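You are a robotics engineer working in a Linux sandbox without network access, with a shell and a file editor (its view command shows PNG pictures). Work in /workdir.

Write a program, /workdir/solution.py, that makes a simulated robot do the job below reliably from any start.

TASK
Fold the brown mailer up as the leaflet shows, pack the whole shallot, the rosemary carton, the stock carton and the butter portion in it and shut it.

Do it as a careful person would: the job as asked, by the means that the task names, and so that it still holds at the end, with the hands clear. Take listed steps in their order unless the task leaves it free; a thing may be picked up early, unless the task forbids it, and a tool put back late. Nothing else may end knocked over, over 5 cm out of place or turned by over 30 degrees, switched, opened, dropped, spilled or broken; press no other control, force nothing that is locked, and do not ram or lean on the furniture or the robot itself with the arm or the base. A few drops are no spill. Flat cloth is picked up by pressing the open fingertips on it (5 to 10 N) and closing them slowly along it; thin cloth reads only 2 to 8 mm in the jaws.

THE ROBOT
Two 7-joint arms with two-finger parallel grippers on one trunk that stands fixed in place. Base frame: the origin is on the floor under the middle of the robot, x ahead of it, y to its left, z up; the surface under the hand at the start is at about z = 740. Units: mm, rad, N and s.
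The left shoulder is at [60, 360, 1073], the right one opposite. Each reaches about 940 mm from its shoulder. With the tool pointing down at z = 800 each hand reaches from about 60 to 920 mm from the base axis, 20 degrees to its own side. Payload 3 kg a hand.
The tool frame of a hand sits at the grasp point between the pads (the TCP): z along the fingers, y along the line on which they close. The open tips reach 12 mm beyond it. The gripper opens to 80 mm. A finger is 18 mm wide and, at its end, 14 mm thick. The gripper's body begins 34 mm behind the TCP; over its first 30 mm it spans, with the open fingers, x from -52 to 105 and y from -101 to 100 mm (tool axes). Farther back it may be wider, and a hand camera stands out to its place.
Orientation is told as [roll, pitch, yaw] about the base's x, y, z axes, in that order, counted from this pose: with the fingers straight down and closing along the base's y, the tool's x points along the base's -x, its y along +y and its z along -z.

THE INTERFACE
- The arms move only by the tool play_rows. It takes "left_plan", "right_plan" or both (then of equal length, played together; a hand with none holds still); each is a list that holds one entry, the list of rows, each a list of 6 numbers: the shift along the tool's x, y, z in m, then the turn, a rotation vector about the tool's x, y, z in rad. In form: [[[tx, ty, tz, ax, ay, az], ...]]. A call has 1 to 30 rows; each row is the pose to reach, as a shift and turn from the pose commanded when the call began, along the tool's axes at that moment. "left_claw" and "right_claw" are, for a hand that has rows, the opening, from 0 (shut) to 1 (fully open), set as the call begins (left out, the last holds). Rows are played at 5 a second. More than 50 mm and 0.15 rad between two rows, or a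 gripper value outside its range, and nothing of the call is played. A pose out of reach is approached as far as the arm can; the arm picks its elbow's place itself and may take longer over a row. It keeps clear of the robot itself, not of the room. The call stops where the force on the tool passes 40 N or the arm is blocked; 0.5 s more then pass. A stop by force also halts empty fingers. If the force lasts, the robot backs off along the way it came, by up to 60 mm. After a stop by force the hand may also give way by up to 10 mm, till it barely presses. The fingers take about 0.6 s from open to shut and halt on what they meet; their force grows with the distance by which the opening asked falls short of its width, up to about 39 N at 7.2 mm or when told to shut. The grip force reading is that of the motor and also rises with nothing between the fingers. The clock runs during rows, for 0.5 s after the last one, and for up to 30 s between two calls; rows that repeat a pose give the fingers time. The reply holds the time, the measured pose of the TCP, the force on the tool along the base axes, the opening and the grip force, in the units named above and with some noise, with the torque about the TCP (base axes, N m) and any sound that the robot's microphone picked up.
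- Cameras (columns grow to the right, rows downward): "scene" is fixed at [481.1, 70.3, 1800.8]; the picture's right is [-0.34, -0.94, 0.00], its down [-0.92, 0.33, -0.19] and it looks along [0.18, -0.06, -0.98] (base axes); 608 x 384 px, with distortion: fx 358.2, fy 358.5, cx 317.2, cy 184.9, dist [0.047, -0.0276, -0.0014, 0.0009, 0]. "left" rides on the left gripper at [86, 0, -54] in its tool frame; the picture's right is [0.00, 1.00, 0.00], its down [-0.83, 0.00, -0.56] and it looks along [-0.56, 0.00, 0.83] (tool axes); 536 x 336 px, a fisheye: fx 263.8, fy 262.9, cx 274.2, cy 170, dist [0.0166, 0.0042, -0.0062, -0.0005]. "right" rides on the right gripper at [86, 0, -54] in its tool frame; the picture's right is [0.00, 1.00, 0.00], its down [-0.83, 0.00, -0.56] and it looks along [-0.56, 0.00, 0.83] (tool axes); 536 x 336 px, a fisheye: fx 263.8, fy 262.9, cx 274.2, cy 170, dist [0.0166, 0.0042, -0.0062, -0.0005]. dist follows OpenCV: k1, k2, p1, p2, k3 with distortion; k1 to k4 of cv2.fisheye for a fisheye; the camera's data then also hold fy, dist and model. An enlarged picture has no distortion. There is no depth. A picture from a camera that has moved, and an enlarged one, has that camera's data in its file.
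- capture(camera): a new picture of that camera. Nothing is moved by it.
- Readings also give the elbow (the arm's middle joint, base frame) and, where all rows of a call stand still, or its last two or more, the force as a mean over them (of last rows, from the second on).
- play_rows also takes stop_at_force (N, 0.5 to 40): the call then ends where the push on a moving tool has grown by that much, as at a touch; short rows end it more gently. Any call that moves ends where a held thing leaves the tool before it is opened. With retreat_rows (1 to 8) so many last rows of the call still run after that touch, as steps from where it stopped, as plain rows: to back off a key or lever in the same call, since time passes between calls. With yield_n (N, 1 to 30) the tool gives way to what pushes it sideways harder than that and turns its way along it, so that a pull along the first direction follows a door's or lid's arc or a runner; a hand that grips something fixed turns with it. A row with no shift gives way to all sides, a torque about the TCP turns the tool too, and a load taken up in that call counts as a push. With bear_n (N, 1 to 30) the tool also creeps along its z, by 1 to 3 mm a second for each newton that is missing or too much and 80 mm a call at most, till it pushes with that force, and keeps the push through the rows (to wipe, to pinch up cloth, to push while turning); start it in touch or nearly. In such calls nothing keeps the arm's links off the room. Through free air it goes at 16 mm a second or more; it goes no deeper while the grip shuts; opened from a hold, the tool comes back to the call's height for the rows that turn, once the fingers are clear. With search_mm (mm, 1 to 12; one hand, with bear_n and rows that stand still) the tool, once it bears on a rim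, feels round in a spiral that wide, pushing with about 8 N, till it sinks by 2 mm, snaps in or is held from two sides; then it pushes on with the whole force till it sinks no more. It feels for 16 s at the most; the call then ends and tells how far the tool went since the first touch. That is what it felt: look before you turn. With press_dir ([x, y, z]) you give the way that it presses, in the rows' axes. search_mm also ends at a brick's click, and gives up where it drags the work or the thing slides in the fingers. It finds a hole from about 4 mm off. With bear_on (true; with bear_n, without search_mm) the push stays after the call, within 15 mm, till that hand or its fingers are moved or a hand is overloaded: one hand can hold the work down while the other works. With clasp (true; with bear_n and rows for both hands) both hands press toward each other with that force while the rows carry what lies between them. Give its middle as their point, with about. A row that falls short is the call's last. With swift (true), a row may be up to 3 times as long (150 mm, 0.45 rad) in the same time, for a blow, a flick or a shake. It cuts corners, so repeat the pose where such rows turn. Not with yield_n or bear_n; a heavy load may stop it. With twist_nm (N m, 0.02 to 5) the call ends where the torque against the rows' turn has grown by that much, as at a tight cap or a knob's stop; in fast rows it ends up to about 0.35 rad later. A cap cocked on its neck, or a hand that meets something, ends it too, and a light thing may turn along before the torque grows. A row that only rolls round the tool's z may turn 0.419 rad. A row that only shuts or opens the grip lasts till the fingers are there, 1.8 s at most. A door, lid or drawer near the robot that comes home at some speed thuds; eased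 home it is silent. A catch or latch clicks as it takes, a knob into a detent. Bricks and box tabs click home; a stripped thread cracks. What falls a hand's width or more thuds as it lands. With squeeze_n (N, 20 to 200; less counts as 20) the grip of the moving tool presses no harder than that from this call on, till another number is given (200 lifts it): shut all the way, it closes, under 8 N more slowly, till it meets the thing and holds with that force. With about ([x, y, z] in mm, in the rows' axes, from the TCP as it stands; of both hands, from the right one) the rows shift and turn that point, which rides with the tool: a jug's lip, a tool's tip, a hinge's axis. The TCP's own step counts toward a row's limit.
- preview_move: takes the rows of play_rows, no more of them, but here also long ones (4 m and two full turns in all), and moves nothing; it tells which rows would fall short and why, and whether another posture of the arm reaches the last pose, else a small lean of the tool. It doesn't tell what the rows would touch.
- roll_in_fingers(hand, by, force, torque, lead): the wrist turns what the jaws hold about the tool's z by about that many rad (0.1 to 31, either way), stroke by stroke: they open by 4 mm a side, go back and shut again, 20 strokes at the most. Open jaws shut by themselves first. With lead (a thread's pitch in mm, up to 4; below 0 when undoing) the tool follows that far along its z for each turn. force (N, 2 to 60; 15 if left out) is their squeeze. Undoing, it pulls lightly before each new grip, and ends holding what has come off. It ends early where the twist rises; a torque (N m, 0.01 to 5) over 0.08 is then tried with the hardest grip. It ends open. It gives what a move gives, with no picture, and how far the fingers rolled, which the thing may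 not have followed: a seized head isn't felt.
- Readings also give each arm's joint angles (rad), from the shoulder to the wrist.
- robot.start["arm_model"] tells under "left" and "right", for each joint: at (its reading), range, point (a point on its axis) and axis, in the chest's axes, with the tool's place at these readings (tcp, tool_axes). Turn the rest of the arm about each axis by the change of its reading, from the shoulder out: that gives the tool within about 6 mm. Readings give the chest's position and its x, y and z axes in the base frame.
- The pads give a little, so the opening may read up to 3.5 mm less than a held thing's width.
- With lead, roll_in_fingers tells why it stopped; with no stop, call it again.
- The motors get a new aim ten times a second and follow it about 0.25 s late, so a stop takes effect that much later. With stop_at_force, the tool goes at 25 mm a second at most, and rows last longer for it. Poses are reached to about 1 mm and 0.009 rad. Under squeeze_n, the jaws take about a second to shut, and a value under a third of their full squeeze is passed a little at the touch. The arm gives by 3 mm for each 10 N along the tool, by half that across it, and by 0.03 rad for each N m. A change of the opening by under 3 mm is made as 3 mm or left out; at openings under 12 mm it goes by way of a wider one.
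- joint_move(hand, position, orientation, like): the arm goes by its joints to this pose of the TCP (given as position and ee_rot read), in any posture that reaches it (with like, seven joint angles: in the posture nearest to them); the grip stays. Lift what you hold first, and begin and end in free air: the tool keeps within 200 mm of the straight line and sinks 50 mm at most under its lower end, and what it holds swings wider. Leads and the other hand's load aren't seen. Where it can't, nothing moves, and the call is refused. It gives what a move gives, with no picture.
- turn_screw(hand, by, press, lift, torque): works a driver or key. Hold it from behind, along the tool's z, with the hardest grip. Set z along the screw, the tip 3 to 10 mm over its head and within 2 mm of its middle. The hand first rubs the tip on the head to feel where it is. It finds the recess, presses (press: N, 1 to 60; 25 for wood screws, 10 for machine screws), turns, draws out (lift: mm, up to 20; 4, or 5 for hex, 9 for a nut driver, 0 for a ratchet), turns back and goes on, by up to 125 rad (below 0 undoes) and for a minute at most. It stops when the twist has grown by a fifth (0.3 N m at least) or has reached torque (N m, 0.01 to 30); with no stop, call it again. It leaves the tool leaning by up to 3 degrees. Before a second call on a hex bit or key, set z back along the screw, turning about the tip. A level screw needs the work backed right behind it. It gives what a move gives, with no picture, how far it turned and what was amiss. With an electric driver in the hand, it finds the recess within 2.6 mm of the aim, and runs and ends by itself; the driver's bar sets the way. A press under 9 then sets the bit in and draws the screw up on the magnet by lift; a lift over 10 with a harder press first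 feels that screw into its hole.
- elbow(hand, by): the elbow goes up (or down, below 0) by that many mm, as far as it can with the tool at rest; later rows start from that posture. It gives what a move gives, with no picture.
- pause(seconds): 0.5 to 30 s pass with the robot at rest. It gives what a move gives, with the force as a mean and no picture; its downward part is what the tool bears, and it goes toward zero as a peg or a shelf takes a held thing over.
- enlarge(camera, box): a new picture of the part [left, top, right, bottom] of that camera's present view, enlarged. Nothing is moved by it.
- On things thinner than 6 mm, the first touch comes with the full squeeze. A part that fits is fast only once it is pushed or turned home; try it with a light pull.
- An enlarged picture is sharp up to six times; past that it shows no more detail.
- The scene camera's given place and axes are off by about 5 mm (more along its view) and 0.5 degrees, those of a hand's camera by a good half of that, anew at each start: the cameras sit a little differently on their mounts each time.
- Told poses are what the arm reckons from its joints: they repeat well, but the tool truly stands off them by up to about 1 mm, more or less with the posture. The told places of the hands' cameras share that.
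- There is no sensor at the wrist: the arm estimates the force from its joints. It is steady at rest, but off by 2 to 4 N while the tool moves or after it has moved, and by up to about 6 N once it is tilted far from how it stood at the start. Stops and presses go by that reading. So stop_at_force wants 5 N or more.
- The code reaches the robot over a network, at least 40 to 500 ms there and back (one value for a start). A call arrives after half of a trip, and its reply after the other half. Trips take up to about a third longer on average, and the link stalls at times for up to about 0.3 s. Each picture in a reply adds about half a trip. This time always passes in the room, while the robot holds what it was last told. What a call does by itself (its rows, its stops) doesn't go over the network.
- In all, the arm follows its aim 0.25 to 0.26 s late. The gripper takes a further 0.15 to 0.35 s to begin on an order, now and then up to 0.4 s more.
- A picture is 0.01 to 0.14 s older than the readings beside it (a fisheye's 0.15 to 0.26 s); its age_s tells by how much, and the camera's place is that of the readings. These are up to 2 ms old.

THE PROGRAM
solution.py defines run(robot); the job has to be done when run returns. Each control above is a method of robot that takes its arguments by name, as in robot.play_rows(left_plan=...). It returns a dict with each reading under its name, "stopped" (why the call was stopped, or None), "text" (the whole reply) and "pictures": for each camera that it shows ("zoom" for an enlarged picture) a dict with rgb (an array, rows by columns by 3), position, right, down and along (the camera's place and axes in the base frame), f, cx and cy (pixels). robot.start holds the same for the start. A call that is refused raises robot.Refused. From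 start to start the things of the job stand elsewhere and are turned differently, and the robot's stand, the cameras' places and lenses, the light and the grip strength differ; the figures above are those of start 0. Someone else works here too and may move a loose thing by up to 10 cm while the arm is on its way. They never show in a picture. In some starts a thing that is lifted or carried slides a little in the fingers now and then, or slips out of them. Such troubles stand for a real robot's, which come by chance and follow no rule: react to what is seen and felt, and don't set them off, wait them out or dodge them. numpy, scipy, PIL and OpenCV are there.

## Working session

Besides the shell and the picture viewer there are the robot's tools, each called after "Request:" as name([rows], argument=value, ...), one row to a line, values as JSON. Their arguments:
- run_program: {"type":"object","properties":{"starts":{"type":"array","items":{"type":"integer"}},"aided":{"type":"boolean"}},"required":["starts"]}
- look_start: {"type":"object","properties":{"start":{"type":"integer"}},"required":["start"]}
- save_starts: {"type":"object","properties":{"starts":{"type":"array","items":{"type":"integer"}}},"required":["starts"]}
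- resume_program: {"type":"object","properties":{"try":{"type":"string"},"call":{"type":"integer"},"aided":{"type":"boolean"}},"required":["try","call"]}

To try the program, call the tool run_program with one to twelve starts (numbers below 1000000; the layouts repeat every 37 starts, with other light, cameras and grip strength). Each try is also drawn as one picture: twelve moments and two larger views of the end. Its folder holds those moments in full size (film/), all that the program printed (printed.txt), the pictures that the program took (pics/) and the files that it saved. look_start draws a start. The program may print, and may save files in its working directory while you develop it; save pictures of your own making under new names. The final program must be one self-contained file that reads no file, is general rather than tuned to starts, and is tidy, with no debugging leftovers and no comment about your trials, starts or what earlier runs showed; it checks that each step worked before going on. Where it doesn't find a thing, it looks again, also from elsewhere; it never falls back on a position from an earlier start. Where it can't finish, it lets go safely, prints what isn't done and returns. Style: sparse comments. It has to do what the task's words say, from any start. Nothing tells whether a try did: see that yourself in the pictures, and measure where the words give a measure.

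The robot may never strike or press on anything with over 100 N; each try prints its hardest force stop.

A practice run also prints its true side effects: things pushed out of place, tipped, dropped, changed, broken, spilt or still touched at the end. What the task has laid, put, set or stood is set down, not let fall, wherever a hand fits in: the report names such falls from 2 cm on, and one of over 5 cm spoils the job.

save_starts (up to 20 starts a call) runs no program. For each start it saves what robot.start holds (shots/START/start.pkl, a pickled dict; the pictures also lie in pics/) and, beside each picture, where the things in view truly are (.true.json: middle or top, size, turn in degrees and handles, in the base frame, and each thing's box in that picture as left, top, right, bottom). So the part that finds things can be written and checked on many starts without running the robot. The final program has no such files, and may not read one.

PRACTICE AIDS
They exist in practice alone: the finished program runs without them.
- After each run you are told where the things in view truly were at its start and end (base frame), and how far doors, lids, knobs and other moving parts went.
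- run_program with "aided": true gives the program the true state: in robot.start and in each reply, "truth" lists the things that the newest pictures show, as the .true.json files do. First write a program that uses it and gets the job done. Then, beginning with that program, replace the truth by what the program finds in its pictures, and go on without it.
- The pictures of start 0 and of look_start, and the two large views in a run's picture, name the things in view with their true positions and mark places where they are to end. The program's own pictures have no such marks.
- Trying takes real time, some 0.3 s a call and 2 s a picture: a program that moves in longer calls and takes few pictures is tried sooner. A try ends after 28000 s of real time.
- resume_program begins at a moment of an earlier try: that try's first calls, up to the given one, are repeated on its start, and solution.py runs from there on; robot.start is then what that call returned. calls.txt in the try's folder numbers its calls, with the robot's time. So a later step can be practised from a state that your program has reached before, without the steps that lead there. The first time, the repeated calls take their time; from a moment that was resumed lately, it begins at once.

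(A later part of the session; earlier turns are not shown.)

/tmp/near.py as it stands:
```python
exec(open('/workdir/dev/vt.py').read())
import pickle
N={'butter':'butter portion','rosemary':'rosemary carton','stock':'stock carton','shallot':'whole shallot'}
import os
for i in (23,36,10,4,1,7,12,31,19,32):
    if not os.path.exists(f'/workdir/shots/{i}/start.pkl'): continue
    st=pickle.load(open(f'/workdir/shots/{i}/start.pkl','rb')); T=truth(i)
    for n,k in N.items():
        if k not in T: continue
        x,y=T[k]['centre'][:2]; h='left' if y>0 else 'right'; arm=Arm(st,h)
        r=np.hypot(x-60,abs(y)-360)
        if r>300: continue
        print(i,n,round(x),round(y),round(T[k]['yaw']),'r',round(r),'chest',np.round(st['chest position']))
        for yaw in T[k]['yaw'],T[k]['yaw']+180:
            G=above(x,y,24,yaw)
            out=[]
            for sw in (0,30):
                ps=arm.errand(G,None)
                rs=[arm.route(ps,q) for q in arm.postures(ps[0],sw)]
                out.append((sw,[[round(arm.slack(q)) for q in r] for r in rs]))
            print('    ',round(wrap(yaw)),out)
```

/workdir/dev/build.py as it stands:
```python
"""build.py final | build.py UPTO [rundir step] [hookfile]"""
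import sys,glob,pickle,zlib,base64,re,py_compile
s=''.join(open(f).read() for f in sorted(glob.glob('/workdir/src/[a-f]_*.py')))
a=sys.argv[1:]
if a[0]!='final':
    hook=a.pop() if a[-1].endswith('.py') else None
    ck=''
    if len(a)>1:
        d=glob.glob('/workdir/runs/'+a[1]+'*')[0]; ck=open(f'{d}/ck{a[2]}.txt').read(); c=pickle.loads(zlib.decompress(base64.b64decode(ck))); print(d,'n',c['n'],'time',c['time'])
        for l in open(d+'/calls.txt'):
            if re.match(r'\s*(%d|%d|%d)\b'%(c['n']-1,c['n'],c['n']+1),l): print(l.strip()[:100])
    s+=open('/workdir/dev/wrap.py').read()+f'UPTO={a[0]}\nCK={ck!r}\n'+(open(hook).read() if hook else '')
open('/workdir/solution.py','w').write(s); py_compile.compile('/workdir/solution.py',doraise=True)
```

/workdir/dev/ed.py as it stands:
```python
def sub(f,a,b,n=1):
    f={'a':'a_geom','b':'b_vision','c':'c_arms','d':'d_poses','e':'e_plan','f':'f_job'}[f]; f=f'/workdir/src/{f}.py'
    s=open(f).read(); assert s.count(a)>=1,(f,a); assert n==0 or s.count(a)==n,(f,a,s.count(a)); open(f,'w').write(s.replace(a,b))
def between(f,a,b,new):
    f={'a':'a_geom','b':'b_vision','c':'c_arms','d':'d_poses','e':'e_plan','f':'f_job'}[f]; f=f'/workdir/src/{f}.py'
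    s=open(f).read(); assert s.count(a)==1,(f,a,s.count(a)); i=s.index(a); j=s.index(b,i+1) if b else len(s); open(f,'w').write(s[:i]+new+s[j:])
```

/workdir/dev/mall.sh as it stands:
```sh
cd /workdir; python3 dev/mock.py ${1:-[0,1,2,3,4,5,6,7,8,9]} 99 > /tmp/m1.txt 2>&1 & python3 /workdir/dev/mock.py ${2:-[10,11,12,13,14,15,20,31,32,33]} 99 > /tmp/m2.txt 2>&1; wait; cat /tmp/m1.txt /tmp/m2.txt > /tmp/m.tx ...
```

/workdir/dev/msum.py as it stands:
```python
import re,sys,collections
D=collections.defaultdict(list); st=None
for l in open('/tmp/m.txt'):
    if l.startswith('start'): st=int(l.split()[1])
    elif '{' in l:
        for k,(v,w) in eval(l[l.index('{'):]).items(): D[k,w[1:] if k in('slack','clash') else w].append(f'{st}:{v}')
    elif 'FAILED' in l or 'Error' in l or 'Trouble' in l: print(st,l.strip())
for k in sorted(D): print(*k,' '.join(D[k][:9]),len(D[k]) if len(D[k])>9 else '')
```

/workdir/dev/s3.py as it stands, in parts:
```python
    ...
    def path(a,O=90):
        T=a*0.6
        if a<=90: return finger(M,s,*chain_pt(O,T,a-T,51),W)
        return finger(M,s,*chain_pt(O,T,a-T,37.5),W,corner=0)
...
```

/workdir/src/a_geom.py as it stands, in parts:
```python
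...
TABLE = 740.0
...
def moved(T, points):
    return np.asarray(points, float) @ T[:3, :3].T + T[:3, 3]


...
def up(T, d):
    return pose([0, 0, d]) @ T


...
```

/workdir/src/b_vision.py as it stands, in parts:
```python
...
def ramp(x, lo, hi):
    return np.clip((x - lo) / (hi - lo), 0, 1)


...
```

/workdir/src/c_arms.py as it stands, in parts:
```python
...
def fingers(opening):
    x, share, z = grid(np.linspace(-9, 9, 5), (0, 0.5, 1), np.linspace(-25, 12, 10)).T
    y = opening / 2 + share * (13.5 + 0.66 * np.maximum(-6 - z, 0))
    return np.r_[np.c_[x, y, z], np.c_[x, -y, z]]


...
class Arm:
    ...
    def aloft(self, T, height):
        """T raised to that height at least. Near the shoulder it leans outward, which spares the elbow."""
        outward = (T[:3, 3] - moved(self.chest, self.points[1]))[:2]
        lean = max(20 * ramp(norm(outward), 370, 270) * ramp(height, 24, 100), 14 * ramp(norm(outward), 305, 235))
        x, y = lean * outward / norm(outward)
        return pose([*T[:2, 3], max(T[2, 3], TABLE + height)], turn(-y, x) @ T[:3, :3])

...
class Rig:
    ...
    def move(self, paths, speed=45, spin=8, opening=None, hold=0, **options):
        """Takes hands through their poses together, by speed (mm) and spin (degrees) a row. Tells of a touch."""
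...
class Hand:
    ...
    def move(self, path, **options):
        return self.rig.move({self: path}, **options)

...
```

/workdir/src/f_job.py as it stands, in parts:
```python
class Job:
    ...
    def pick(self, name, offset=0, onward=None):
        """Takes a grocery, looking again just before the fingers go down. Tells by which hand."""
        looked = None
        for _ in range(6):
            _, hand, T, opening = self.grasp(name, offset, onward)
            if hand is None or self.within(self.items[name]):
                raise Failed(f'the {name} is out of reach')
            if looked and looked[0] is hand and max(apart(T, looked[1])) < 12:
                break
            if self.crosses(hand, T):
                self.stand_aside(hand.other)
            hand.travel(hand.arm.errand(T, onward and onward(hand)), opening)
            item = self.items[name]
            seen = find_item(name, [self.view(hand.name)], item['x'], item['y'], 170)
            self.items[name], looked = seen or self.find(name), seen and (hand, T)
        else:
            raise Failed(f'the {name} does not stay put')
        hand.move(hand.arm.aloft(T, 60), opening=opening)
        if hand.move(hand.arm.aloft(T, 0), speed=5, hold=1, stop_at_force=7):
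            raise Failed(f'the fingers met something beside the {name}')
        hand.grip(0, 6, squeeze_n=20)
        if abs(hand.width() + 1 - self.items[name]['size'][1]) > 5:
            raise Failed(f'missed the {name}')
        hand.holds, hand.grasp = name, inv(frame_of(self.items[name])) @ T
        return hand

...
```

```bash
cd /workdir && python3 - <<'E'
import sys; sys.path.insert(0,'dev')
from ed import *
sub('c','''        lean = max(20 * ramp(norm(outward), 370, 270) * ramp(height, 24, 100), 14 * ramp(norm(outward), 305, 235))
        x, y = lean * outward / norm(outward)
''','''        radius = norm(outward)
        lean = max(20 * ramp(radius, 370, 270) * ramp(height, 24, 100),
                   0.27 * (299 - radius) + 6 * ramp(height, 24, 60))
        x, y = lean * outward / radius
''')
sub('f',"        if hand.move(hand.arm.aloft(T, 0), speed=5, hold=1, stop_at_force=7):","""        low = hand.arm.aloft(T, 0)
        low = up(low, max(0, TABLE + 2.5 - moved(low, fingers(opening))[:, 2].min()))
        if hand.move(low, speed=5, hold=1, stop_at_force=7):""")
E
python3 /tmp/near.py | cut -c1-150 | head -15; bash dev/mall.sh; grep -c park /tmp/m.txt; grep -E "^start|front " /tmp/m.txt | grep -v raise | tr '\n' ' '
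```

```text
23 butter 338 -264 -122 r 294 chest [   0.    0. 1073.]
     -122 [(0, []), (30, [[12, 8, 7], [12, 8, 7]])]
     58 [(0, [[9, 5, 4]]), (30, [[12, 8, 7], [12, 8, 7]])]
23 shallot 255 222 -165 r 239 chest [   0.    0. 1073.]
     -165 [(0, [[4, 5, 3]]), (30, [[6, 6, 6], [6, 6, 6]])]
     15 [(0, [[4, 5, 3]]), (30, [[6, 6, 6], [6, 6, 6]])]
36 shallot 269 220 67 r 252 chest [   0.   -0. 1073.]
     67 [(0, [[5, 5, 3]]), (30, [])]
     -113 [(0, [[5, 5, 3]]), (30, [[7, 6, 6], [7, 6, 6]])]
10 stock 314 -338 -80 r 255 chest [   0.    0. 1073.]
     -80 [(0, [[6, 5, 3]]), (30, [[7, 6, -1], [7, 6, -1]])]
     100 [(0, [[6, 5, 3]]), (30, [[8, 6, 7], [8, 6, 7]])]
4 shallot 297 252 99 r 260 chest [  -0.   -0. 1073.]
     99 [(0, []), (30, [[0, -5, 7], [0, -5, 7]])]
     -81 [(0, [[7, 5, 3]]), (30, [[9, 6, 7], [9, 6, 7]])]
arm @raise_front:370 3:-2 
clash @crease_wings:712 6:-1 
clash @fold_side:575 9:-1 
clash @open_wings:720<crease_wings:704 1:-1 
clash @pick:198<park:253 9:-4 
clash @pick:198<put_in:292 1:-2 33:-6 
clash @press_ears:623<fold_side:560 3:-1 
clash @set_down:228<park:254 12:-7 
clash @shut:758 6:-1 
hand @raise_side:597<fold_side:556 0:34 1:34 2:34 3:34 4:34 5:34 6:34 7:34 8:34 20
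slack q4@back_off:90<withdraw:78 1:1 3:2 4:6 15:3 32:5 
slack q4@fold_ear:537 0:8 1:8 2:8 4:8 5:8 6:8 7:8 11:8 12:8 15
slack q4@fold_ear:539 8:8 9:8 10:8 15:8 
slack q4@fold_ear:540 3:9 
slack q4@raise_front:372 11:9 
slack q4@rest:69<withdraw:80 2:7 9:8 10:5 
start 0 start 1 start 2 start 3 start 4 start 5 start 6 start 7 start 8 start 9 start 10 start 11 start 12 start 13 start 14 start 15 start 20 start 31    shove 120 [(210, 0, 5), (-210, 90, 5)] start 32 start 33    shove 120 [(210, 0, 5), (-210, 90, 5)] 68
start 0    front left -38 0    fold in a front ear t=374 n=127 sw=15 pics=32 {'slack': (8, 'lq4@fold_ear:537')} start 1    front left -38 180    fold in a front ear t=398 n=137 sw=16 pics=33 {'slack': (8, 'rq4@fold_ear:537')} start 2    front left 38 180    fold in a front ear t=447 n=155 sw=26 pics=34 {'slack': (8, 'rq4@fold_ear:537')} start 3    front right -38 0    fold in a front ear t=425 n=145 sw=24 pics=33 {'slack': (9, 'lq4@fold_ear:540')} start 4    front right -38 0    fold in a front ear t=455 n=154 sw=33 pics=33 {'slack': (8, 'lq4@fold_ear:537')} start 5    front left -38 0    fold in a front ear t=383 n=135 sw=15 pics=33 {'slack': (8, 'lq4@fold_ear:537')} start 6    front left -38 0    fold in a front ear t=380 n=133 sw=16 pics=33 {'slack': (8, 'lq4@fold_ear:537')} start 7    front left -38 0    fold in a front ear t=418 n=143 sw=23 pics=33 {'slack': (8, 'lq4@fold_ear:537')} start 8    front left -38 180    fold in a front ear t=433 n=147 sw=25 pics=33 {'slack': (8, 'lq4@fold_ear:539')} start 9    front right 38 0    fold in a front ear t=362 n=121 sw=18 pics=31 {'slack': (8, 'rq4@fold_ear:539')} start 10    front left 38 180    fold in a front ear t=422 n=142 sw=20 pics=33 {'slack': (8, 'rq4@fold_ear:539')} start 11    front left 38 180    fold in a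 front ear t=455 n=157 sw=27 pics=34 {'slack': (8, 'rq4@fold_ear:537')} start 12    front right 38 180    fold in a front ear t=422 n=147 sw=18 pics=34 {'slack': (8, 'rq4@fold_ear:537')} start 13    front right 38 180    fold in a front ear t=383 n=135 sw=16 pics=33 {'slack': (8, 'rq4@fold_ear:537')} start 14    front right -38 0    fold in a front ear t=468 n=158 sw=37 pics=33 {'slack': (8, 'lq4@fold_ear:537')} start 15    front right -38 0    fold in a front ear t=385 n=130 sw=17 pics=32 {'slack': (8, 'lq4@fold_ear:539')} start 20    front right -38 180    fold in a front ear t=367 n=124 sw=12 pics=32 {'slack': (8, 'rq4@fold_ear:537')} start 31    front left 38 0    fold in a front ear t=460 n=160 sw=26 pics=37 {'slack': (8, 'lq4@fold_ear:537')} start 32    front right -38 0    fold in a front ear t=410 n=138 sw=25 pics=32 {'slack': (8, 'lq4@fold_ear:537')} start 33    front right -38 180    fold in a front ear t=447 n=153 sw=28 pics=36 {'slack': (8, 'rq4@fold_ear:537')} 
```

```bash
cd /workdir && python3 dev/build.py 15
```

```text
(no output)
```

Request:
run_program(starts=[10,15,23,30], aided=true)

```text
start 10: the program ran to its end; ended at 1025 s after 533 calls; force stops 0; side effects: none; picture: runs/082_start10/film.png
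truly, at the start (base frame, mm): brown mailer middle [422.0, -12.0, 741.0], turned -109.0 degrees; whole shallot middle [384.0, 301.0, 755.0], turned -53.0 degrees; brown mailer inside top [426.0, -13.0, 743.0], turned -109.0 degrees; rosemary carton middle [517.0, 424.0, 751.0], turned 78.0 degrees; stock carton middle [314.0, -338.0, 751.0], turned -80.0 degrees; butter portion middle [544.0, -191.0, 754.0], turned -155.0 degrees; brown mailer left inner wall middle [489.0, 186.0, 741.0], turned to 0.0 degrees (shut 90.0, open 0.0); brown mailer left wall top middle [478.0, 154.0, 741.0], turned to 0.0 degrees (shut 90.0, open 0.0); brown mailer left outer wall middle [467.0, 121.0, 741.0], turned to 0.0 degrees (shut 90.0, open 0.0); brown mailer left back ear middle [560.0, 85.0, 741.0], turned to 0.0 degrees (shut 90.0, open 0.0); brown mailer right lid wing middle [575.0, -191.0, 741.0], turned to -0.0 degrees (shut 90.0, open 0.0); brown mailer left front ear middle [372.0, 148.0, 741.0], turned to -0.0 degrees (shut 90.0, open 0.0); brown mailer right back ear middle [473.0, -173.0, 742.0], turned to 0.0 degrees (shut 90.0, open 0.0); brown mailer lid middle [611.0, -76.0, 742.0], turned to 0.0 degrees (shut 90.0, open 0.0); brown mailer back wall middle [518.0, -44.0, 741.0], turned to -0.0 degrees (shut 90.0, open 0.0); brown mailer right outer wall middle [378.0, -145.0, 742.0], turned to 0.0 degrees (shut 90.0, open 0.0)
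truly, at the end (base frame, mm): brown mailer middle [496.0, -9.0, 741.0], turned -91.0 degrees; whole shallot middle [465.0, -11.0, 758.0], turned 36.0 degrees; brown mailer inside top [500.0, -9.0, 743.0], turned -91.0 degrees; rosemary carton middle [503.0, 37.0, 754.0], turned 178.0 degrees; stock carton middle [483.0, -62.0, 754.0], turned -1.0 degrees; butter portion middle [524.0, -22.0, 754.0], turned 179.0 degrees; brown mailer right wall top middle [494.0, -114.0, 805.0], turned to 79.9 degrees (shut 90.0, open 0.0); purple basil seedling middle [500.0, -520.0, 791.0], turned -90.0 degrees; brown mailer left wall top middle [498.0, 96.0, 805.0], turned to 89.0 degrees (shut 90.0, open 0.0); rosemary seedling middle [405.0, -520.0, 791.0], turned -90.0 degrees; brown mailer right outer wall middle [494.0, -117.0, 773.0], turned to 89.6 degrees (shut 90.0, open 0.0); brown mailer right front ear middle [455.0, -113.0, 772.0], turned to 89.6 degrees (shut 90.0, open 0.0); brown mailer right lid wing middle [492.0, -104.0, 780.0], turned to 93.7 degrees (shut 90.0, open 0.0); brown mailer right inner wall middle [494.0, -110.0, 775.0], turned to 99.3 degrees (shut 90.0, open 0.0); brown mailer right back ear middle [531.0, -115.0, 771.0], turned to 89.6 degrees (shut 90.0, open 0.0); brown mailer left outer wall middle [498.0, 100.0, 773.0], turned to 89.6 degrees (shut 90.0, open 0.0)
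truly, parts that move: brown mailer left inner wall turns from 90 (shut) to 0 (open) degrees: 0 at the start, 0 to 114 on the way, 90.3 at the end; brown mailer left wall top turns from 90 (shut) to 0 (open) degrees: 0 at the start, 0 to 98.6 on the way, 89 at the end; brown mailer left outer wall turns from 90 (shut) to 0 (open) degrees: 0 at the start, -1 to 92.8 on the way, 89.6 at the end; brown mailer left back ear turns from 90 (shut) to 0 (open) degrees: 0 at the start, 0 to 141.2 on the way, 89.6 at the end; brown mailer right lid wing turns from 90 (shut) to 0 (open) degrees: -0 at the start, -0 to 158.2 on the way, 93.7 at the end; brown mailer left front ear turns from 90 (shut) to 0 (open) degrees: -0 at the start, -0 to 140.5 on the way, 89.6 at the end; brown mailer right back ear turns from 90 (shut) to 0 (open) degrees: 0 at the start, 0 to 139.9 on the way, 89.6 at the end; brown mailer lid turns from 90 (shut) to 0 (open) degrees: 0 at the start, -1.1 to 89.3 on the way, 89.3 at the end

start 15: the program ran to its end; ended at 217 s after 119 calls; force stops 0; side effects: none; picture: runs/082_start15/film.png
truly, at the start (base frame, mm): brown mailer middle [464.0, -96.0, 741.0], turned -69.0 degrees; whole shallot middle [567.0, 116.0, 755.0], turned -127.0 degrees; brown mailer inside top [467.0, -94.0, 743.0], turned -69.0 degrees; rosemary carton middle [612.0, 239.0, 751.0], turned 83.0 degrees; stock carton middle [393.0, -488.0, 751.0], turned -103.0 degrees; butter portion middle [626.0, -385.0, 751.0], turned -23.0 degrees; brown mailer right wall top middle [527.0, -258.0, 741.0], turned to 0.0 degrees (shut 90.0, open 0.0); brown mailer right inner wall middle [540.0, -290.0, 741.0], turned to 0.0 degrees (shut 90.0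, open 0.0); brown mailer right front ear middle [421.0, -258.0, 741.0], turned to -0.0 degrees (shut 90.0, open 0.0); brown mailer right outer wall middle [515.0, -226.0, 741.0], turned to 0.0 degrees (shut 90.0, open 0.0); brown mailer left outer wall middle [413.0, 35.0, 741.0], turned to 0.0 degrees (shut 90.0, open 0.0); brown mailer left wall top middle [400.0, 67.0, 741.0], turned to 0.0 degrees (shut 90.0, open 0.0); brown mailer left inner wall middle [387.0, 99.0, 741.0], turned to 0.0 degrees (shut 90.0, open 0.0); brown mailer left back ear middle [507.0, 67.0, 741.0], turned to 0.0 degrees (shut 90.0, open 0.0); brown mailer right back ear middle [606.0, -186.0, 741.0], turned to 0.0 degrees (shut 90.0, open 0.0); brown mailer left front ear middle [322.0, -5.0, 741.0], turned to -0.0 degrees (shut 90.0, open 0.0)
truly, at the end (base frame, mm): brown mailer middle [465.0, -96.0, 741.0], turned -69.0 degrees; whole shallot middle [496.0, 341.0, 755.0], turned 179.0 degrees; brown mailer inside top [468.0, -95.0, 743.0], turned -69.0 degrees; rosemary carton middle [607.0, 352.0, 751.0], turned 0.0 degrees; stock carton middle [393.0, -488.0, 751.0], turned -103.0 degrees; butter portion middle [618.0, -400.0, 751.0], turned 0.0 degrees; decaf pod middle [432.0, 420.0, 762.0], turned 60.0 degrees; brown mailer right inner wall middle [541.0, -291.0, 742.0], turned to -0.0 degrees (shut 90.0, open 0.0); brown mailer right front ear middle [422.0, -259.0, 742.0], turned to -0.0 degrees (shut 90.0, open 0.0); brown mailer right wall top middle [528.0, -259.0, 742.0], turned to -0.0 degrees (shut 90.0, open 0.0); brown mailer right outer wall middle [516.0, -227.0, 742.0], turned to 0.0 degrees (shut 90.0, open 0.0); dark roast pod middle [350.0, 420.0, 762.0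], turned -40.0 degrees; dark roast pod middle [432.0, 500.0, 762.0], turned 10.0 degrees; decaf pod middle [350.0, 500.0, 762.0], turned -90.0 degrees; brown mailer right back ear middle [607.0, -187.0, 742.0], turned to 0.0 degrees (shut 90.0, open 0.0); brown mailer front wall middle [371.0, -133.0, 742.0], turned to 0.0 degrees (shut 90.0, open 0.0)
truly, parts that move: brown mailer right wall top turns from 90 (shut) to 0 (open) degrees: 0 at the start, 0 to 0 on the way, -0 at the end; brown mailer right inner wall turns from 90 (shut) to 0 (open) degrees: 0 at the start, 0 to 0 on the way, -0 at the end; brown mailer right front ear turns from 90 (shut) to 0 (open) degrees: -0 at the start, -0 to -0 on the way, -0 at the end; brown mailer right outer wall turns from 90 (shut) to 0 (open) degrees: 0 at the start, 0 to 0 on the way, 0 at the end; brown mailer left outer wall turns from 90 (shut) to 0 (open) degrees: 0 at the start, 0 to 0 on the way, 0 at the end; brown mailer left wall top turns from 90 (shut) to 0 (open) degrees: 0 at the start, 0 to 0 on the way, -0 at the end; brown mailer left inner wall turns from 90 (shut) to 0 (open) degrees: 0 at the start, 0 to 0 on the way, -0 at the end; brown mailer left back ear turns from 90 (shut) to 0 (open) degrees: 0 at the start, 0 to 0 on the way, 0 at the end

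start 23: the program ran to its end; ended at 308 s after 176 calls; force stops 0; side effects: none; picture: runs/082_start23/film.png
truly, at the start (base frame, mm): brown mailer middle [419.0, -19.0, 742.0], turned -134.0 degrees; whole shallot middle [255.0, 222.0, 755.0], turned -165.0 degrees; brown mailer inside top [422.0, -21.0, 743.0], turned -134.0 degrees; rosemary carton middle [521.0, 341.0, 751.0], turned -73.0 degrees; stock carton middle [448.0, -366.0, 751.0], turned 109.0 degrees; butter portion middle [338.0, -264.0, 751.0], turned -122.0 degrees; brown mailer left inner wall middle [564.0, 133.0, 742.0], turned to -0.0 degrees (shut 90.0, open 0.0); brown mailer tuck flap middle [633.0, -222.0, 742.0], turned to 0.0 degrees (shut 90.0, open 0.0); brown mailer left wall top middle [540.0, 108.0, 742.0], turned to -0.0 degrees (shut 90.0, open 0.0); brown mailer left outer wall middle [516.0, 83.0, 742.0], turned to 0.0 degrees (shut 90.0, open 0.0); leaflet middle [823.0, 68.0, 873.0], turned -87.0 degrees; brown mailer lid middle [564.0, -156.0, 742.0], turned to -0.0 degrees (shut 90.0, open 0.0); brown mailer left front ear middle [441.0, 148.0, 742.0], turned to -0.0 degrees (shut 90.0, open 0.0); brown mailer left back ear middle [585.0, 11.0, 742.0], turned to -0.0 degrees (shut 90.0, open 0.0); brown mailer right lid wing middle [482.0, -245.0, 742.0], turned to 0.0 degrees (shut 90.0, open 0.0); brown mailer left lid wing middle [648.0, -70.0, 742.0], turned to 0.0 degrees (shut 90.0, open 0.0)
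truly, at the end (base frame, mm): brown mailer middle [422.0, -19.0, 741.0], turned -133.0 degrees; whole shallot middle [445.0, 454.0, 755.0], turned -179.0 degrees; brown mailer inside top [425.0, -22.0, 743.0], turned -133.0 degrees; rosemary carton middle [498.0, 376.0, 751.0], turned 0.0 degrees; stock carton middle [451.0, -364.0, 751.0], turned 180.0 degrees; butter portion middle [539.0, -424.0, 751.0], turned -180.0 degrees; brown mailer right lid wing middle [485.0, -245.0, 742.0], turned to 0.0 degrees (shut 90.0, open 0.0); brown mailer left front ear middle [452.0, 139.0, 766.0], turned to 0.0 degrees (shut 90.0, open 0.0); brown mailer right back ear middle [400.0, -187.0, 742.0], turned to 0.0 degrees (shut 90.0, open 0.0); decaf pod middle [382.0, 520.0, 762.0], turned 60.0 degrees; brown mailer lid middle [567.0, -156.0, 742.0], turned to -0.0 degrees (shut 90.0, open 0.0); brown mailer tuck flap middle [636.0, -222.0, 742.0], turned to 0.0 degrees (shut 90.0, open 0.0); purple basil seedling middle [500.0, -570.0, 791.0], turned -90.0 degrees; rosemary seedling middle [405.0, -570.0, 791.0], turned -90.0 degrees; brown mailer left inner wall middle [565.0, 133.0, 742.0], turned to -0.0 degrees (shut 90.0, open 0.0); brown mailer left wall top middle [542.0, 108.0, 742.0], turned to -0.0 degrees (shut 90.0, open 0.0)
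truly, parts that move: brown mailer left inner wall turns from 90 (shut) to 0 (open) degrees: -0 at the start, -0 to -0 on the way, -0 at the end; brown mailer tuck flap turns from 90 (shut) to 0 (open) degrees: 0 at the start, 0 to 0 on the way, 0 at the end; brown mailer left wall top turns from 90 (shut) to 0 (open) degrees: -0 at the start, -0 to -0 on the way, -0 at the end; brown mailer left outer wall turns from 90 (shut) to 0 (open) degrees: 0 at the start, 0 to 0 on the way, 0 at the end; brown mailer lid turns from 90 (shut) to 0 (open) degrees: -0 at the start, -0 to -0 on the way, -0 at the end; brown mailer left front ear turns from 90 (shut) to 0 (open) degrees: -0 at the start, -0 to -0 on the way, 0 at the end; brown mailer left back ear turns from 90 (shut) to 0 (open) degrees: -0 at the start, -0 to -0 on the way, 0 at the end; brown mailer right lid wing turns from 90 (shut) to 0 (open) degrees: 0 at the start, 0 to 0 on the way, 0 at the end

start 30: the program ran to its end; ended at 919 s after 436 calls; force stops 2, the hardest at 40 N; side effects: none; picture: runs/082_start30/film.png
truly, at the start (base frame, mm): brown mailer middle [567.0, -3.0, 742.0], turned 128.0 degrees; whole shallot middle [552.0, 348.0, 755.0], turned 35.0 degrees; brown mailer inside top [564.0, -6.0, 743.0], turned 128.0 degrees; rosemary carton middle [462.0, 319.0, 751.0], turned 103.0 degrees; stock carton middle [415.0, -323.0, 751.0], turned 92.0 degrees; butter portion middle [536.0, -365.0, 751.0], turned -98.0 degrees; purple basil seedling middle [650.0, -520.0, 791.0], turned -90.0 degrees; rosemary seedling middle [555.0, -520.0, 791.0], turned -90.0 degrees; brown mailer left back ear middle [572.0, -171.0, 742.0], turned to -0.0 degrees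 (shut 90.0, open 0.0); brown mailer left lid wing middle [482.0, -222.0, 742.0], turned to -0.0 degrees (shut 90.0, open 0.0); brown mailer right front ear middle [563.0, 165.0, 742.0], turned to -0.0 degrees (shut 90.0, open 0.0); golden thyme seedling middle [460.0, -520.0, 791.0], turned -90.0 degrees; brown mailer left inner wall middle [695.0, -169.0, 742.0], turned to -0.0 degrees (shut 90.0, open 0.0); brown mailer right inner wall middle [439.0, 162.0, 742.0], turned to -0.0 degrees (shut 90.0, open 0.0); brown mailer left wall top middle [674.0, -141.0, 742.0], turned to -0.0 degrees (shut 90.0, open 0.0); brown mailer right wall top middle [460.0, 135.0, 742.0], turned to -0.0 degrees (shut 90.0, open 0.0)
truly, at the end (base frame, mm): brown mailer middle [475.0, 0.0, 741.0], turned -88.0 degrees; whole shallot middle [545.0, 364.0, 755.0], turned -2.0 degrees; brown mailer inside top [479.0, 0.0, 743.0], turned -88.0 degrees; rosemary carton middle [477.0, 425.0, 751.0], turned 180.0 degrees; stock carton middle [428.0, -437.0, 751.0], turned 90.0 degrees; butter portion middle [525.0, -375.0, 751.0], turned 180.0 degrees; brown mailer left lid wing middle [541.0, 123.0, 874.0], turned to 0.1 degrees (shut 90.0, open 0.0); brown mailer right lid wing middle [549.0, -118.0, 874.0], turned to 0.1 degrees (shut 90.0, open 0.0); brown mailer right wall top middle [478.0, -105.0, 805.0], turned to 80.4 degrees (shut 90.0, open 0.0); brown mailer left wall top middle [471.0, 105.0, 805.0], turned to 79.7 degrees (shut 90.0, open 0.0); golden thyme seedling middle [460.0, -520.0, 791.0], turned -90.0 degrees; rosemary seedling middle [555.0, -520.0, 791.0], turned -90.0 degrees; brown mailer right outer wall middle [478.0, -108.0, 773.0], turned to 89.6 degrees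 (shut 90.0, open 0.0); brown mailer left outer wall middle [471.0, 109.0, 773.0], turned to 89.6 degrees (shut 90.0, open 0.0); brown mailer right inner wall middle [478.0, -101.0, 775.0], turned to 98.8 degrees (shut 90.0, open 0.0); brown mailer right front ear middle [440.0, -106.0, 772.0], turned to 89.6 degrees (shut 90.0, open 0.0)
truly, parts that move: brown mailer left back ear turns from 90 (shut) to 0 (open) degrees: -0 at the start, -0 to 140.2 on the way, 89.6 at the end; brown mailer left lid wing turns from 90 (shut) to 0 (open) degrees: -0 at the start, -0 to 0.2 on the way, 0.1 at the end; brown mailer right front ear turns from 90 (shut) to 0 (open) degrees: -0 at the start, -0 to 140.2 on the way, 89.6 at the end; brown mailer left inner wall turns from 90 (shut) to 0 (open) degrees: -0 at the start, -0.2 to 118.2 on the way, 99.6 at the end; brown mailer right inner wall turns from 90 (shut) to 0 (open) degrees: -0 at the start, -0 to 115.1 on the way, 98.8 at the end; brown mailer left wall top turns from 90 (shut) to 0 (open) degrees: -0 at the start, -0.2 to 98.4 on the way, 79.7 at the end; brown mailer right wall top turns from 90 (shut) to 0 (open) degrees: -0 at the start, -0.1 to 98.2 on the way, 80.4 at the end; brown mailer tuck flap turns from 90 (shut) to 0 (open) degrees: 0 at the start, -0.1 to 1 on the way, 1 at the end
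```

```bash
cd /workdir; for s in 15 23 30; do echo "== $s"; cut -c1-190 runs/082_start$s/log.txt | tail -40; done
```

```text
== 15
[0 0] == 0 find the mailer and the groceries
[11 11]   item shallot (570 120 56) w34 sc1.00 err(2.9 3.7 3)
[11 11]    ok cpu4 real23 (465 -96 291) err(0.5 1.0 -0.0) 
[11 11] == 1 raise the front wall
[14 25]   item butter (628 -386 157) w38 sc1.00 err(1.9 -0.6 -0)
[26 51]   item shallot (569 120 54) w34 sc1.00 err(2.1 3.5 1)
[36 72]   item rosemary (614 239 83) w45 sc1.00 err(1.7 0.4 -0)
[52 106] Trouble: joint_move was refused: it found no way there; nothing moved
[57 112]   ! back_off:1196<withdraw:1184 right hand out of reach, approached as far as the arm can: row 3 (row 3: the arm would meet the other arm; short by 10.0 mm and 0.0 rad)
[57 112] Trouble: a pose is out of reach
[63 120]   obs 1939 sh1.00 n507 sp0.3 (465 -96 291) err(0.2 1.0 0.1) 
[70 138] Trouble: joint_move was refused: it found no way there; nothing moved
[75 144]   ! back_off:1196<withdraw:1184 right hand out of reach, approached as far as the arm can: row 3 (row 3: the arm would meet the other arm; short by 8.0 mm and 0.0 rad)
[75 144] Trouble: a pose is out of reach
[81 152]   obs 1939 sh1.00 n507 sp0.3 (465 -96 291) err(0.2 1.0 0.1) 
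[88 170] Trouble: joint_move was refused: it found no way there; nothing moved
[93 177]   ! back_off:1196<withdraw:1184 right hand out of reach, approached as far as the arm can: row 3 (row 3: the arm would meet the other arm; short by 8.0 mm and 0.0 rad)
[93 177] Trouble: a pose is out of reach
[99 184]   obs 1939 sh1.00 n509 sp0.3 (466 -96 291) err(0.1 0.9 0.3) 
[106 203] Trouble: joint_move was refused: it found no way there; nothing moved
[111 210]   ! back_off:1196<withdraw:1184 right hand out of reach, approached as far as the arm can: row 3 (row 3: the arm would meet the other arm; short by 8.0 mm and 0.0 rad)
[111 210] Trouble: a pose is out of reach
[115 217] Trouble: joint_move was refused: it found no way there; nothing moved
[115 217] NOT DONE raise the front wall
== 23
[0 0] == 0 find the mailer and the groceries
[11 10]   item butter (335 -264 57) w38 sc0.65 err(-3.1 -0.2 -1)
[11 10]   item shallot (259 222 13) w34 sc1.00 err(4.0 0.3 -2)
[11 10]    ok cpu3 real19 (418 -20 226) err(1.2 -0.1 -0.2) 
[11 10] == 1 raise the front wall
[13 22]   item rosemary (521 339 107) w45 sc1.00 err(0.5 -1.5 -0)
[26 45]   item stock (447 -367 109) w34 sc1.00 err(-0.8 -1.2 -0)
[36 67]   item shallot (256 221 16) w34 sc1.00 err(0.9 -1.2 1)
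[48 93]   item butter (335 -265 57) w38 sc1.00 err(-2.5 -1.0 -1)
[70 136]   obs confirm:1264<raise_front:1472 sh0.94 n113 sp0.7 (421 -19 226) err(-1.0 1.4 -0.4) 
[80 169]   ! raise_front:1478 left hand out of reach, approached as far as the arm can: row 11 (row 11: the arm would meet the robot's body; short by 6.0 mm and 0.035 rad)
[80 169] Trouble: a pose is out of reach
[82 172]   ! back_off:1196<withdraw:1184 left hand out of reach, approached as far as the arm can: row 1 (row 1: the arm would meet the robot's body; short by 14.0 mm and 0.0 rad)
[82 172] Trouble: a pose is out of reach
[96 188]   obs 1939 sh0.76 n547 sp0.2 (421 -19 226) err(-0.8 -0.6 -0.4) 
[96 188] Trouble: the mailer is not seen clearly
[109 211]   obs confirm:1264<raise_front:1472 sh0.53 n162 sp0.4 (421 -19 226) err(-0.6 -0.7 -0.4) front=0/53
[109 211] Trouble: the mailer is not seen clearly
[123 227]   obs 1939 sh0.76 n555 sp0.2 (421 -19 226) err(-0.7 -0.7 -0.4) 
[123 227] Trouble: the mailer is not seen clearly
[136 251]   obs confirm:1264<raise_front:1472 sh0.53 n166 sp0.4 (421 -19 226) err(-0.5 -0.9 -0.5) front=0/53
[136 251] Trouble: the mailer is not seen clearly
[151 268]   obs 1939 sh0.76 n550 sp0.2 (421 -19 226) err(-0.4 -1.0 -0.4) 
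[151 268] Trouble: the mailer is not seen clearly
[164 291]   obs confirm:1264<raise_front:1472 sh0.53 n170 sp0.4 (421 -19 226) err(-0.4 -1.0 -0.5) front=0/53
[164 291] Trouble: the mailer is not seen clearly
[176 308] Trouble: the mailer is not seen clearly
[176 308] NOT DONE raise the front wall
== 30
[188 435] == 5 fold in a front ear
[201 456]   obs confirm:1264<pinch:1515 sh0.95 n274 sp0.4 (476 1 -89) err(0.3 -2.0 0.1) front=75/75 back=72/72 Lfe=91/86 Lbe=81/82
[208 465]   obs confirm:1264<hold:1625 sh0.99 n255 sp0.6 (475 3 -89) err(-0.5 -2.9 0.3) front=90/90 back=71/72 Lfe=91/86 Lbe=82/82
[217 493]   obs check:1269<fold_ear:1651 sh1.00 n219 sp0.6 (475 2 -88) err(-0.5 -2.7 0.5) front=90/90 back=71/72 Lfe=91/86 Lbe=83/82 Rfe=78/83
[217 493]    ok cpu1 real866 (475 2 -88) err(-0.5 -2.7 0.5) front=90/90 back=71/72 Lfe=91/86 Lbe=83/82 Rfe=78/83
[217 493] == 6 fold in a back ear
[230 528]   obs check:1269<fold_ear:1651 sh1.00 n220 sp0.6 (476 2 -89) err(-0.4 -1.9 0.3) front=89/90 back=74/74 Lfe=91/86 Lbe=83/82 Rfe=80/83 Rbe=78/81
[230 528]    ok cpu0 real1016 (476 2 -89) err(-0.4 -1.9 0.3) front=89/90 back=74/74 Lfe=91/86 Lbe=83/82 Rfe=80/83 Rbe=78/81
[230 528] == 7 roll and lock a side wall
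[243 558]   obs raise_side:1705<fold_side:1662 sh1.00 n121 sp0.6 (476 3 -88) err(1.4 -0.7 0.4) front=89/90 back=72/71 Lfe=90/86 Lbe=83/82 Rfe=83/87 Rbe=78/81 Ro=49/48 Rt=27/22 Ri=0/5
[254 575]   obs confirm:1264<press_ears:1728 sh0.98 n187 sp0.4 (476 -0 -87) err(4.1 -1.8 0.3) front=76 back=72 Lfe=91 Lbe=83/82 Rfe=83/83 Rbe=78/81 Ro=50/47 Rt=26/22 Ri=0/5
[281 639]   ! lock_side:1758<fold_side:1678 heard: click, click
[291 655]   obs fold_side:1684 sh1.00 n461 sp0.4 (475 -2 -87) err(1.7 -2.6 0.5) front=90 back=89 Lfe=90 Lbe=82/76 Rfe=90/90 Rbe=90 Ro=90/90 Rt=81/80 Ri=99
[291 655]    ok cpu1 real1373 (475 -2 -87) err(1.7 -2.6 0.5) front=90 back=89 Lfe=90 Lbe=82/76 Rfe=90/90 Rbe=90 Ro=90/90 Rt=81/80 Ri=99
[291 655] == 8 roll and lock a side wall
[299 667]   obs confirm:1264<pinch:1515 sh1.00 n386 sp0.3 (475 1 -87) err(-0.7 -3.3 0.4) front=90/88 back=89/88 Lfe=88 Lbe=80 Rfe=90/90 Rbe=90/90 Ro=90/90 Rt=81/80 Ri=99/99
[306 676]   obs confirm:1264<hold:1625 sh1.00 n185 sp0.4 (473 1 -87) err(-0.6 -2.5 0.4) front=90/90 back=89/88 Lfe=88/82 Lbe=81 Rfe=90/90 Rbe=90/90 Ro=90/90 Rt=81/80 Ri=99/99
[318 704]   obs raise_side:1705<fold_side:1662 sh1.00 n116 sp0.6 (470 -0 -87) err(-1.1 -2.8 0.4) front=90/90 back=89 Lfe=88/87 Lbe=81 Lo=49/47 Lt=28/23 Li=0/5 Rfe=90/90 Rbe=90/90 Ro=90/90 Rt
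[351 779]   ! move:1736<lock_side:1757<fold_side:1678 heard: click, click
[358 790]   obs fold_side:1684 sh1.00 n174 sp0.6 (471 1 -86) err(-0.8 -3.3 0.4) front=90/90 back=89/89 Lfe=90/90 Lbe=90 Lo=90 Lt=81/80 Li=99/100 Rfe=90/90 Rbe=90/90 Ro=90/90 Rt=81/80 Ri=99/9
[358 790]    ok cpu1 real1867 (471 1 -86) err(-0.8 -3.3 0.4) front=90/90 back=89/89 Lfe=90/90 Lbe=90 Lo=90 Lt=81/80 Li=99/100 Rfe=90/90 Rbe=90/90 Ro=90/90 Rt=81/80 Ri=99/99
[358 790] == 9 pack the butter
[366 804]   item butter (523 -375 180) w38 sc1.00 err(-0.6 0.6 -0)
[372 815]   inhand butter -46.5 19.7
[372 815] Trouble: the butter has slid in the fingers
[386 837]   obs 1939 sh1.00 n488 sp0.4 (468 -4 -86) err(3.4 -2.9 0.1) front=90 back=89 Lfe=90 Lbe=90 Lo=90/90 Lt=81/80 Li=99 Rfe=90/90 Rbe=90 Ro=90/90 Rt=81/80 Ri=99
[389 843]   inside 
[392 849]   item butter (523 -376 -0) w38 sc1.00 err(-0.8 0.4 -0)
[398 860]   inhand butter -46.5 20.1
[398 860] Trouble: the butter has slid in the fingers
[412 882]   obs 1939 sh1.00 n489 sp0.4 (468 -4 -86) err(3.6 -2.8 0.1) front=90 back=89 Lfe=90 Lbe=90 Lo=90/90 Lt=81/80 Li=99 Rfe=90/90 Rbe=90 Ro=90/90 Rt=81/80 Ri=99
[415 888]   inside 
[416 890]   ! pick:1295<put_in:1398<pack:1372 stops so far: 1, the hardest at 40 N / stopped (right hand): the force on the tool passed its limit at 40 N (the readings are from after the sto
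[416 890] Trouble: stopped (right hand): the force on the tool passed its limit at 40 N (the readings are from after the stop); the commanded pose is now the measured one
[425 901]   obs 1939 sh1.00 n487 sp0.4 (468 -3 -86) err(3.1 -2.8 0.0) front=90 back=89 Lfe=90 Lbe=90 Lo=90/90 Lt=81/80 Li=99 Rfe=90/90 Rbe=90 Ro=90/90 Rt=81/80 Ri=99/99
[428 906]   inside 
[429 909]   ! pick:1295<put_in:1398<pack:1372 stops so far: 2, the hardest at 40 N / stopped (right hand): the force on the tool passed its limit at 40 N (the readings are from after the sto
[429 909] Trouble: stopped (right hand): the force on the tool passed its limit at 40 N (the readings are from after the stop); the commanded pose is now the measured one
[436 919] Trouble: stopped (right hand): the force on the tool passed its limit at 40 N (the readings are from after the stop); the commanded pose is now the measured one
[436 919] NOT DONE pack the butter
```

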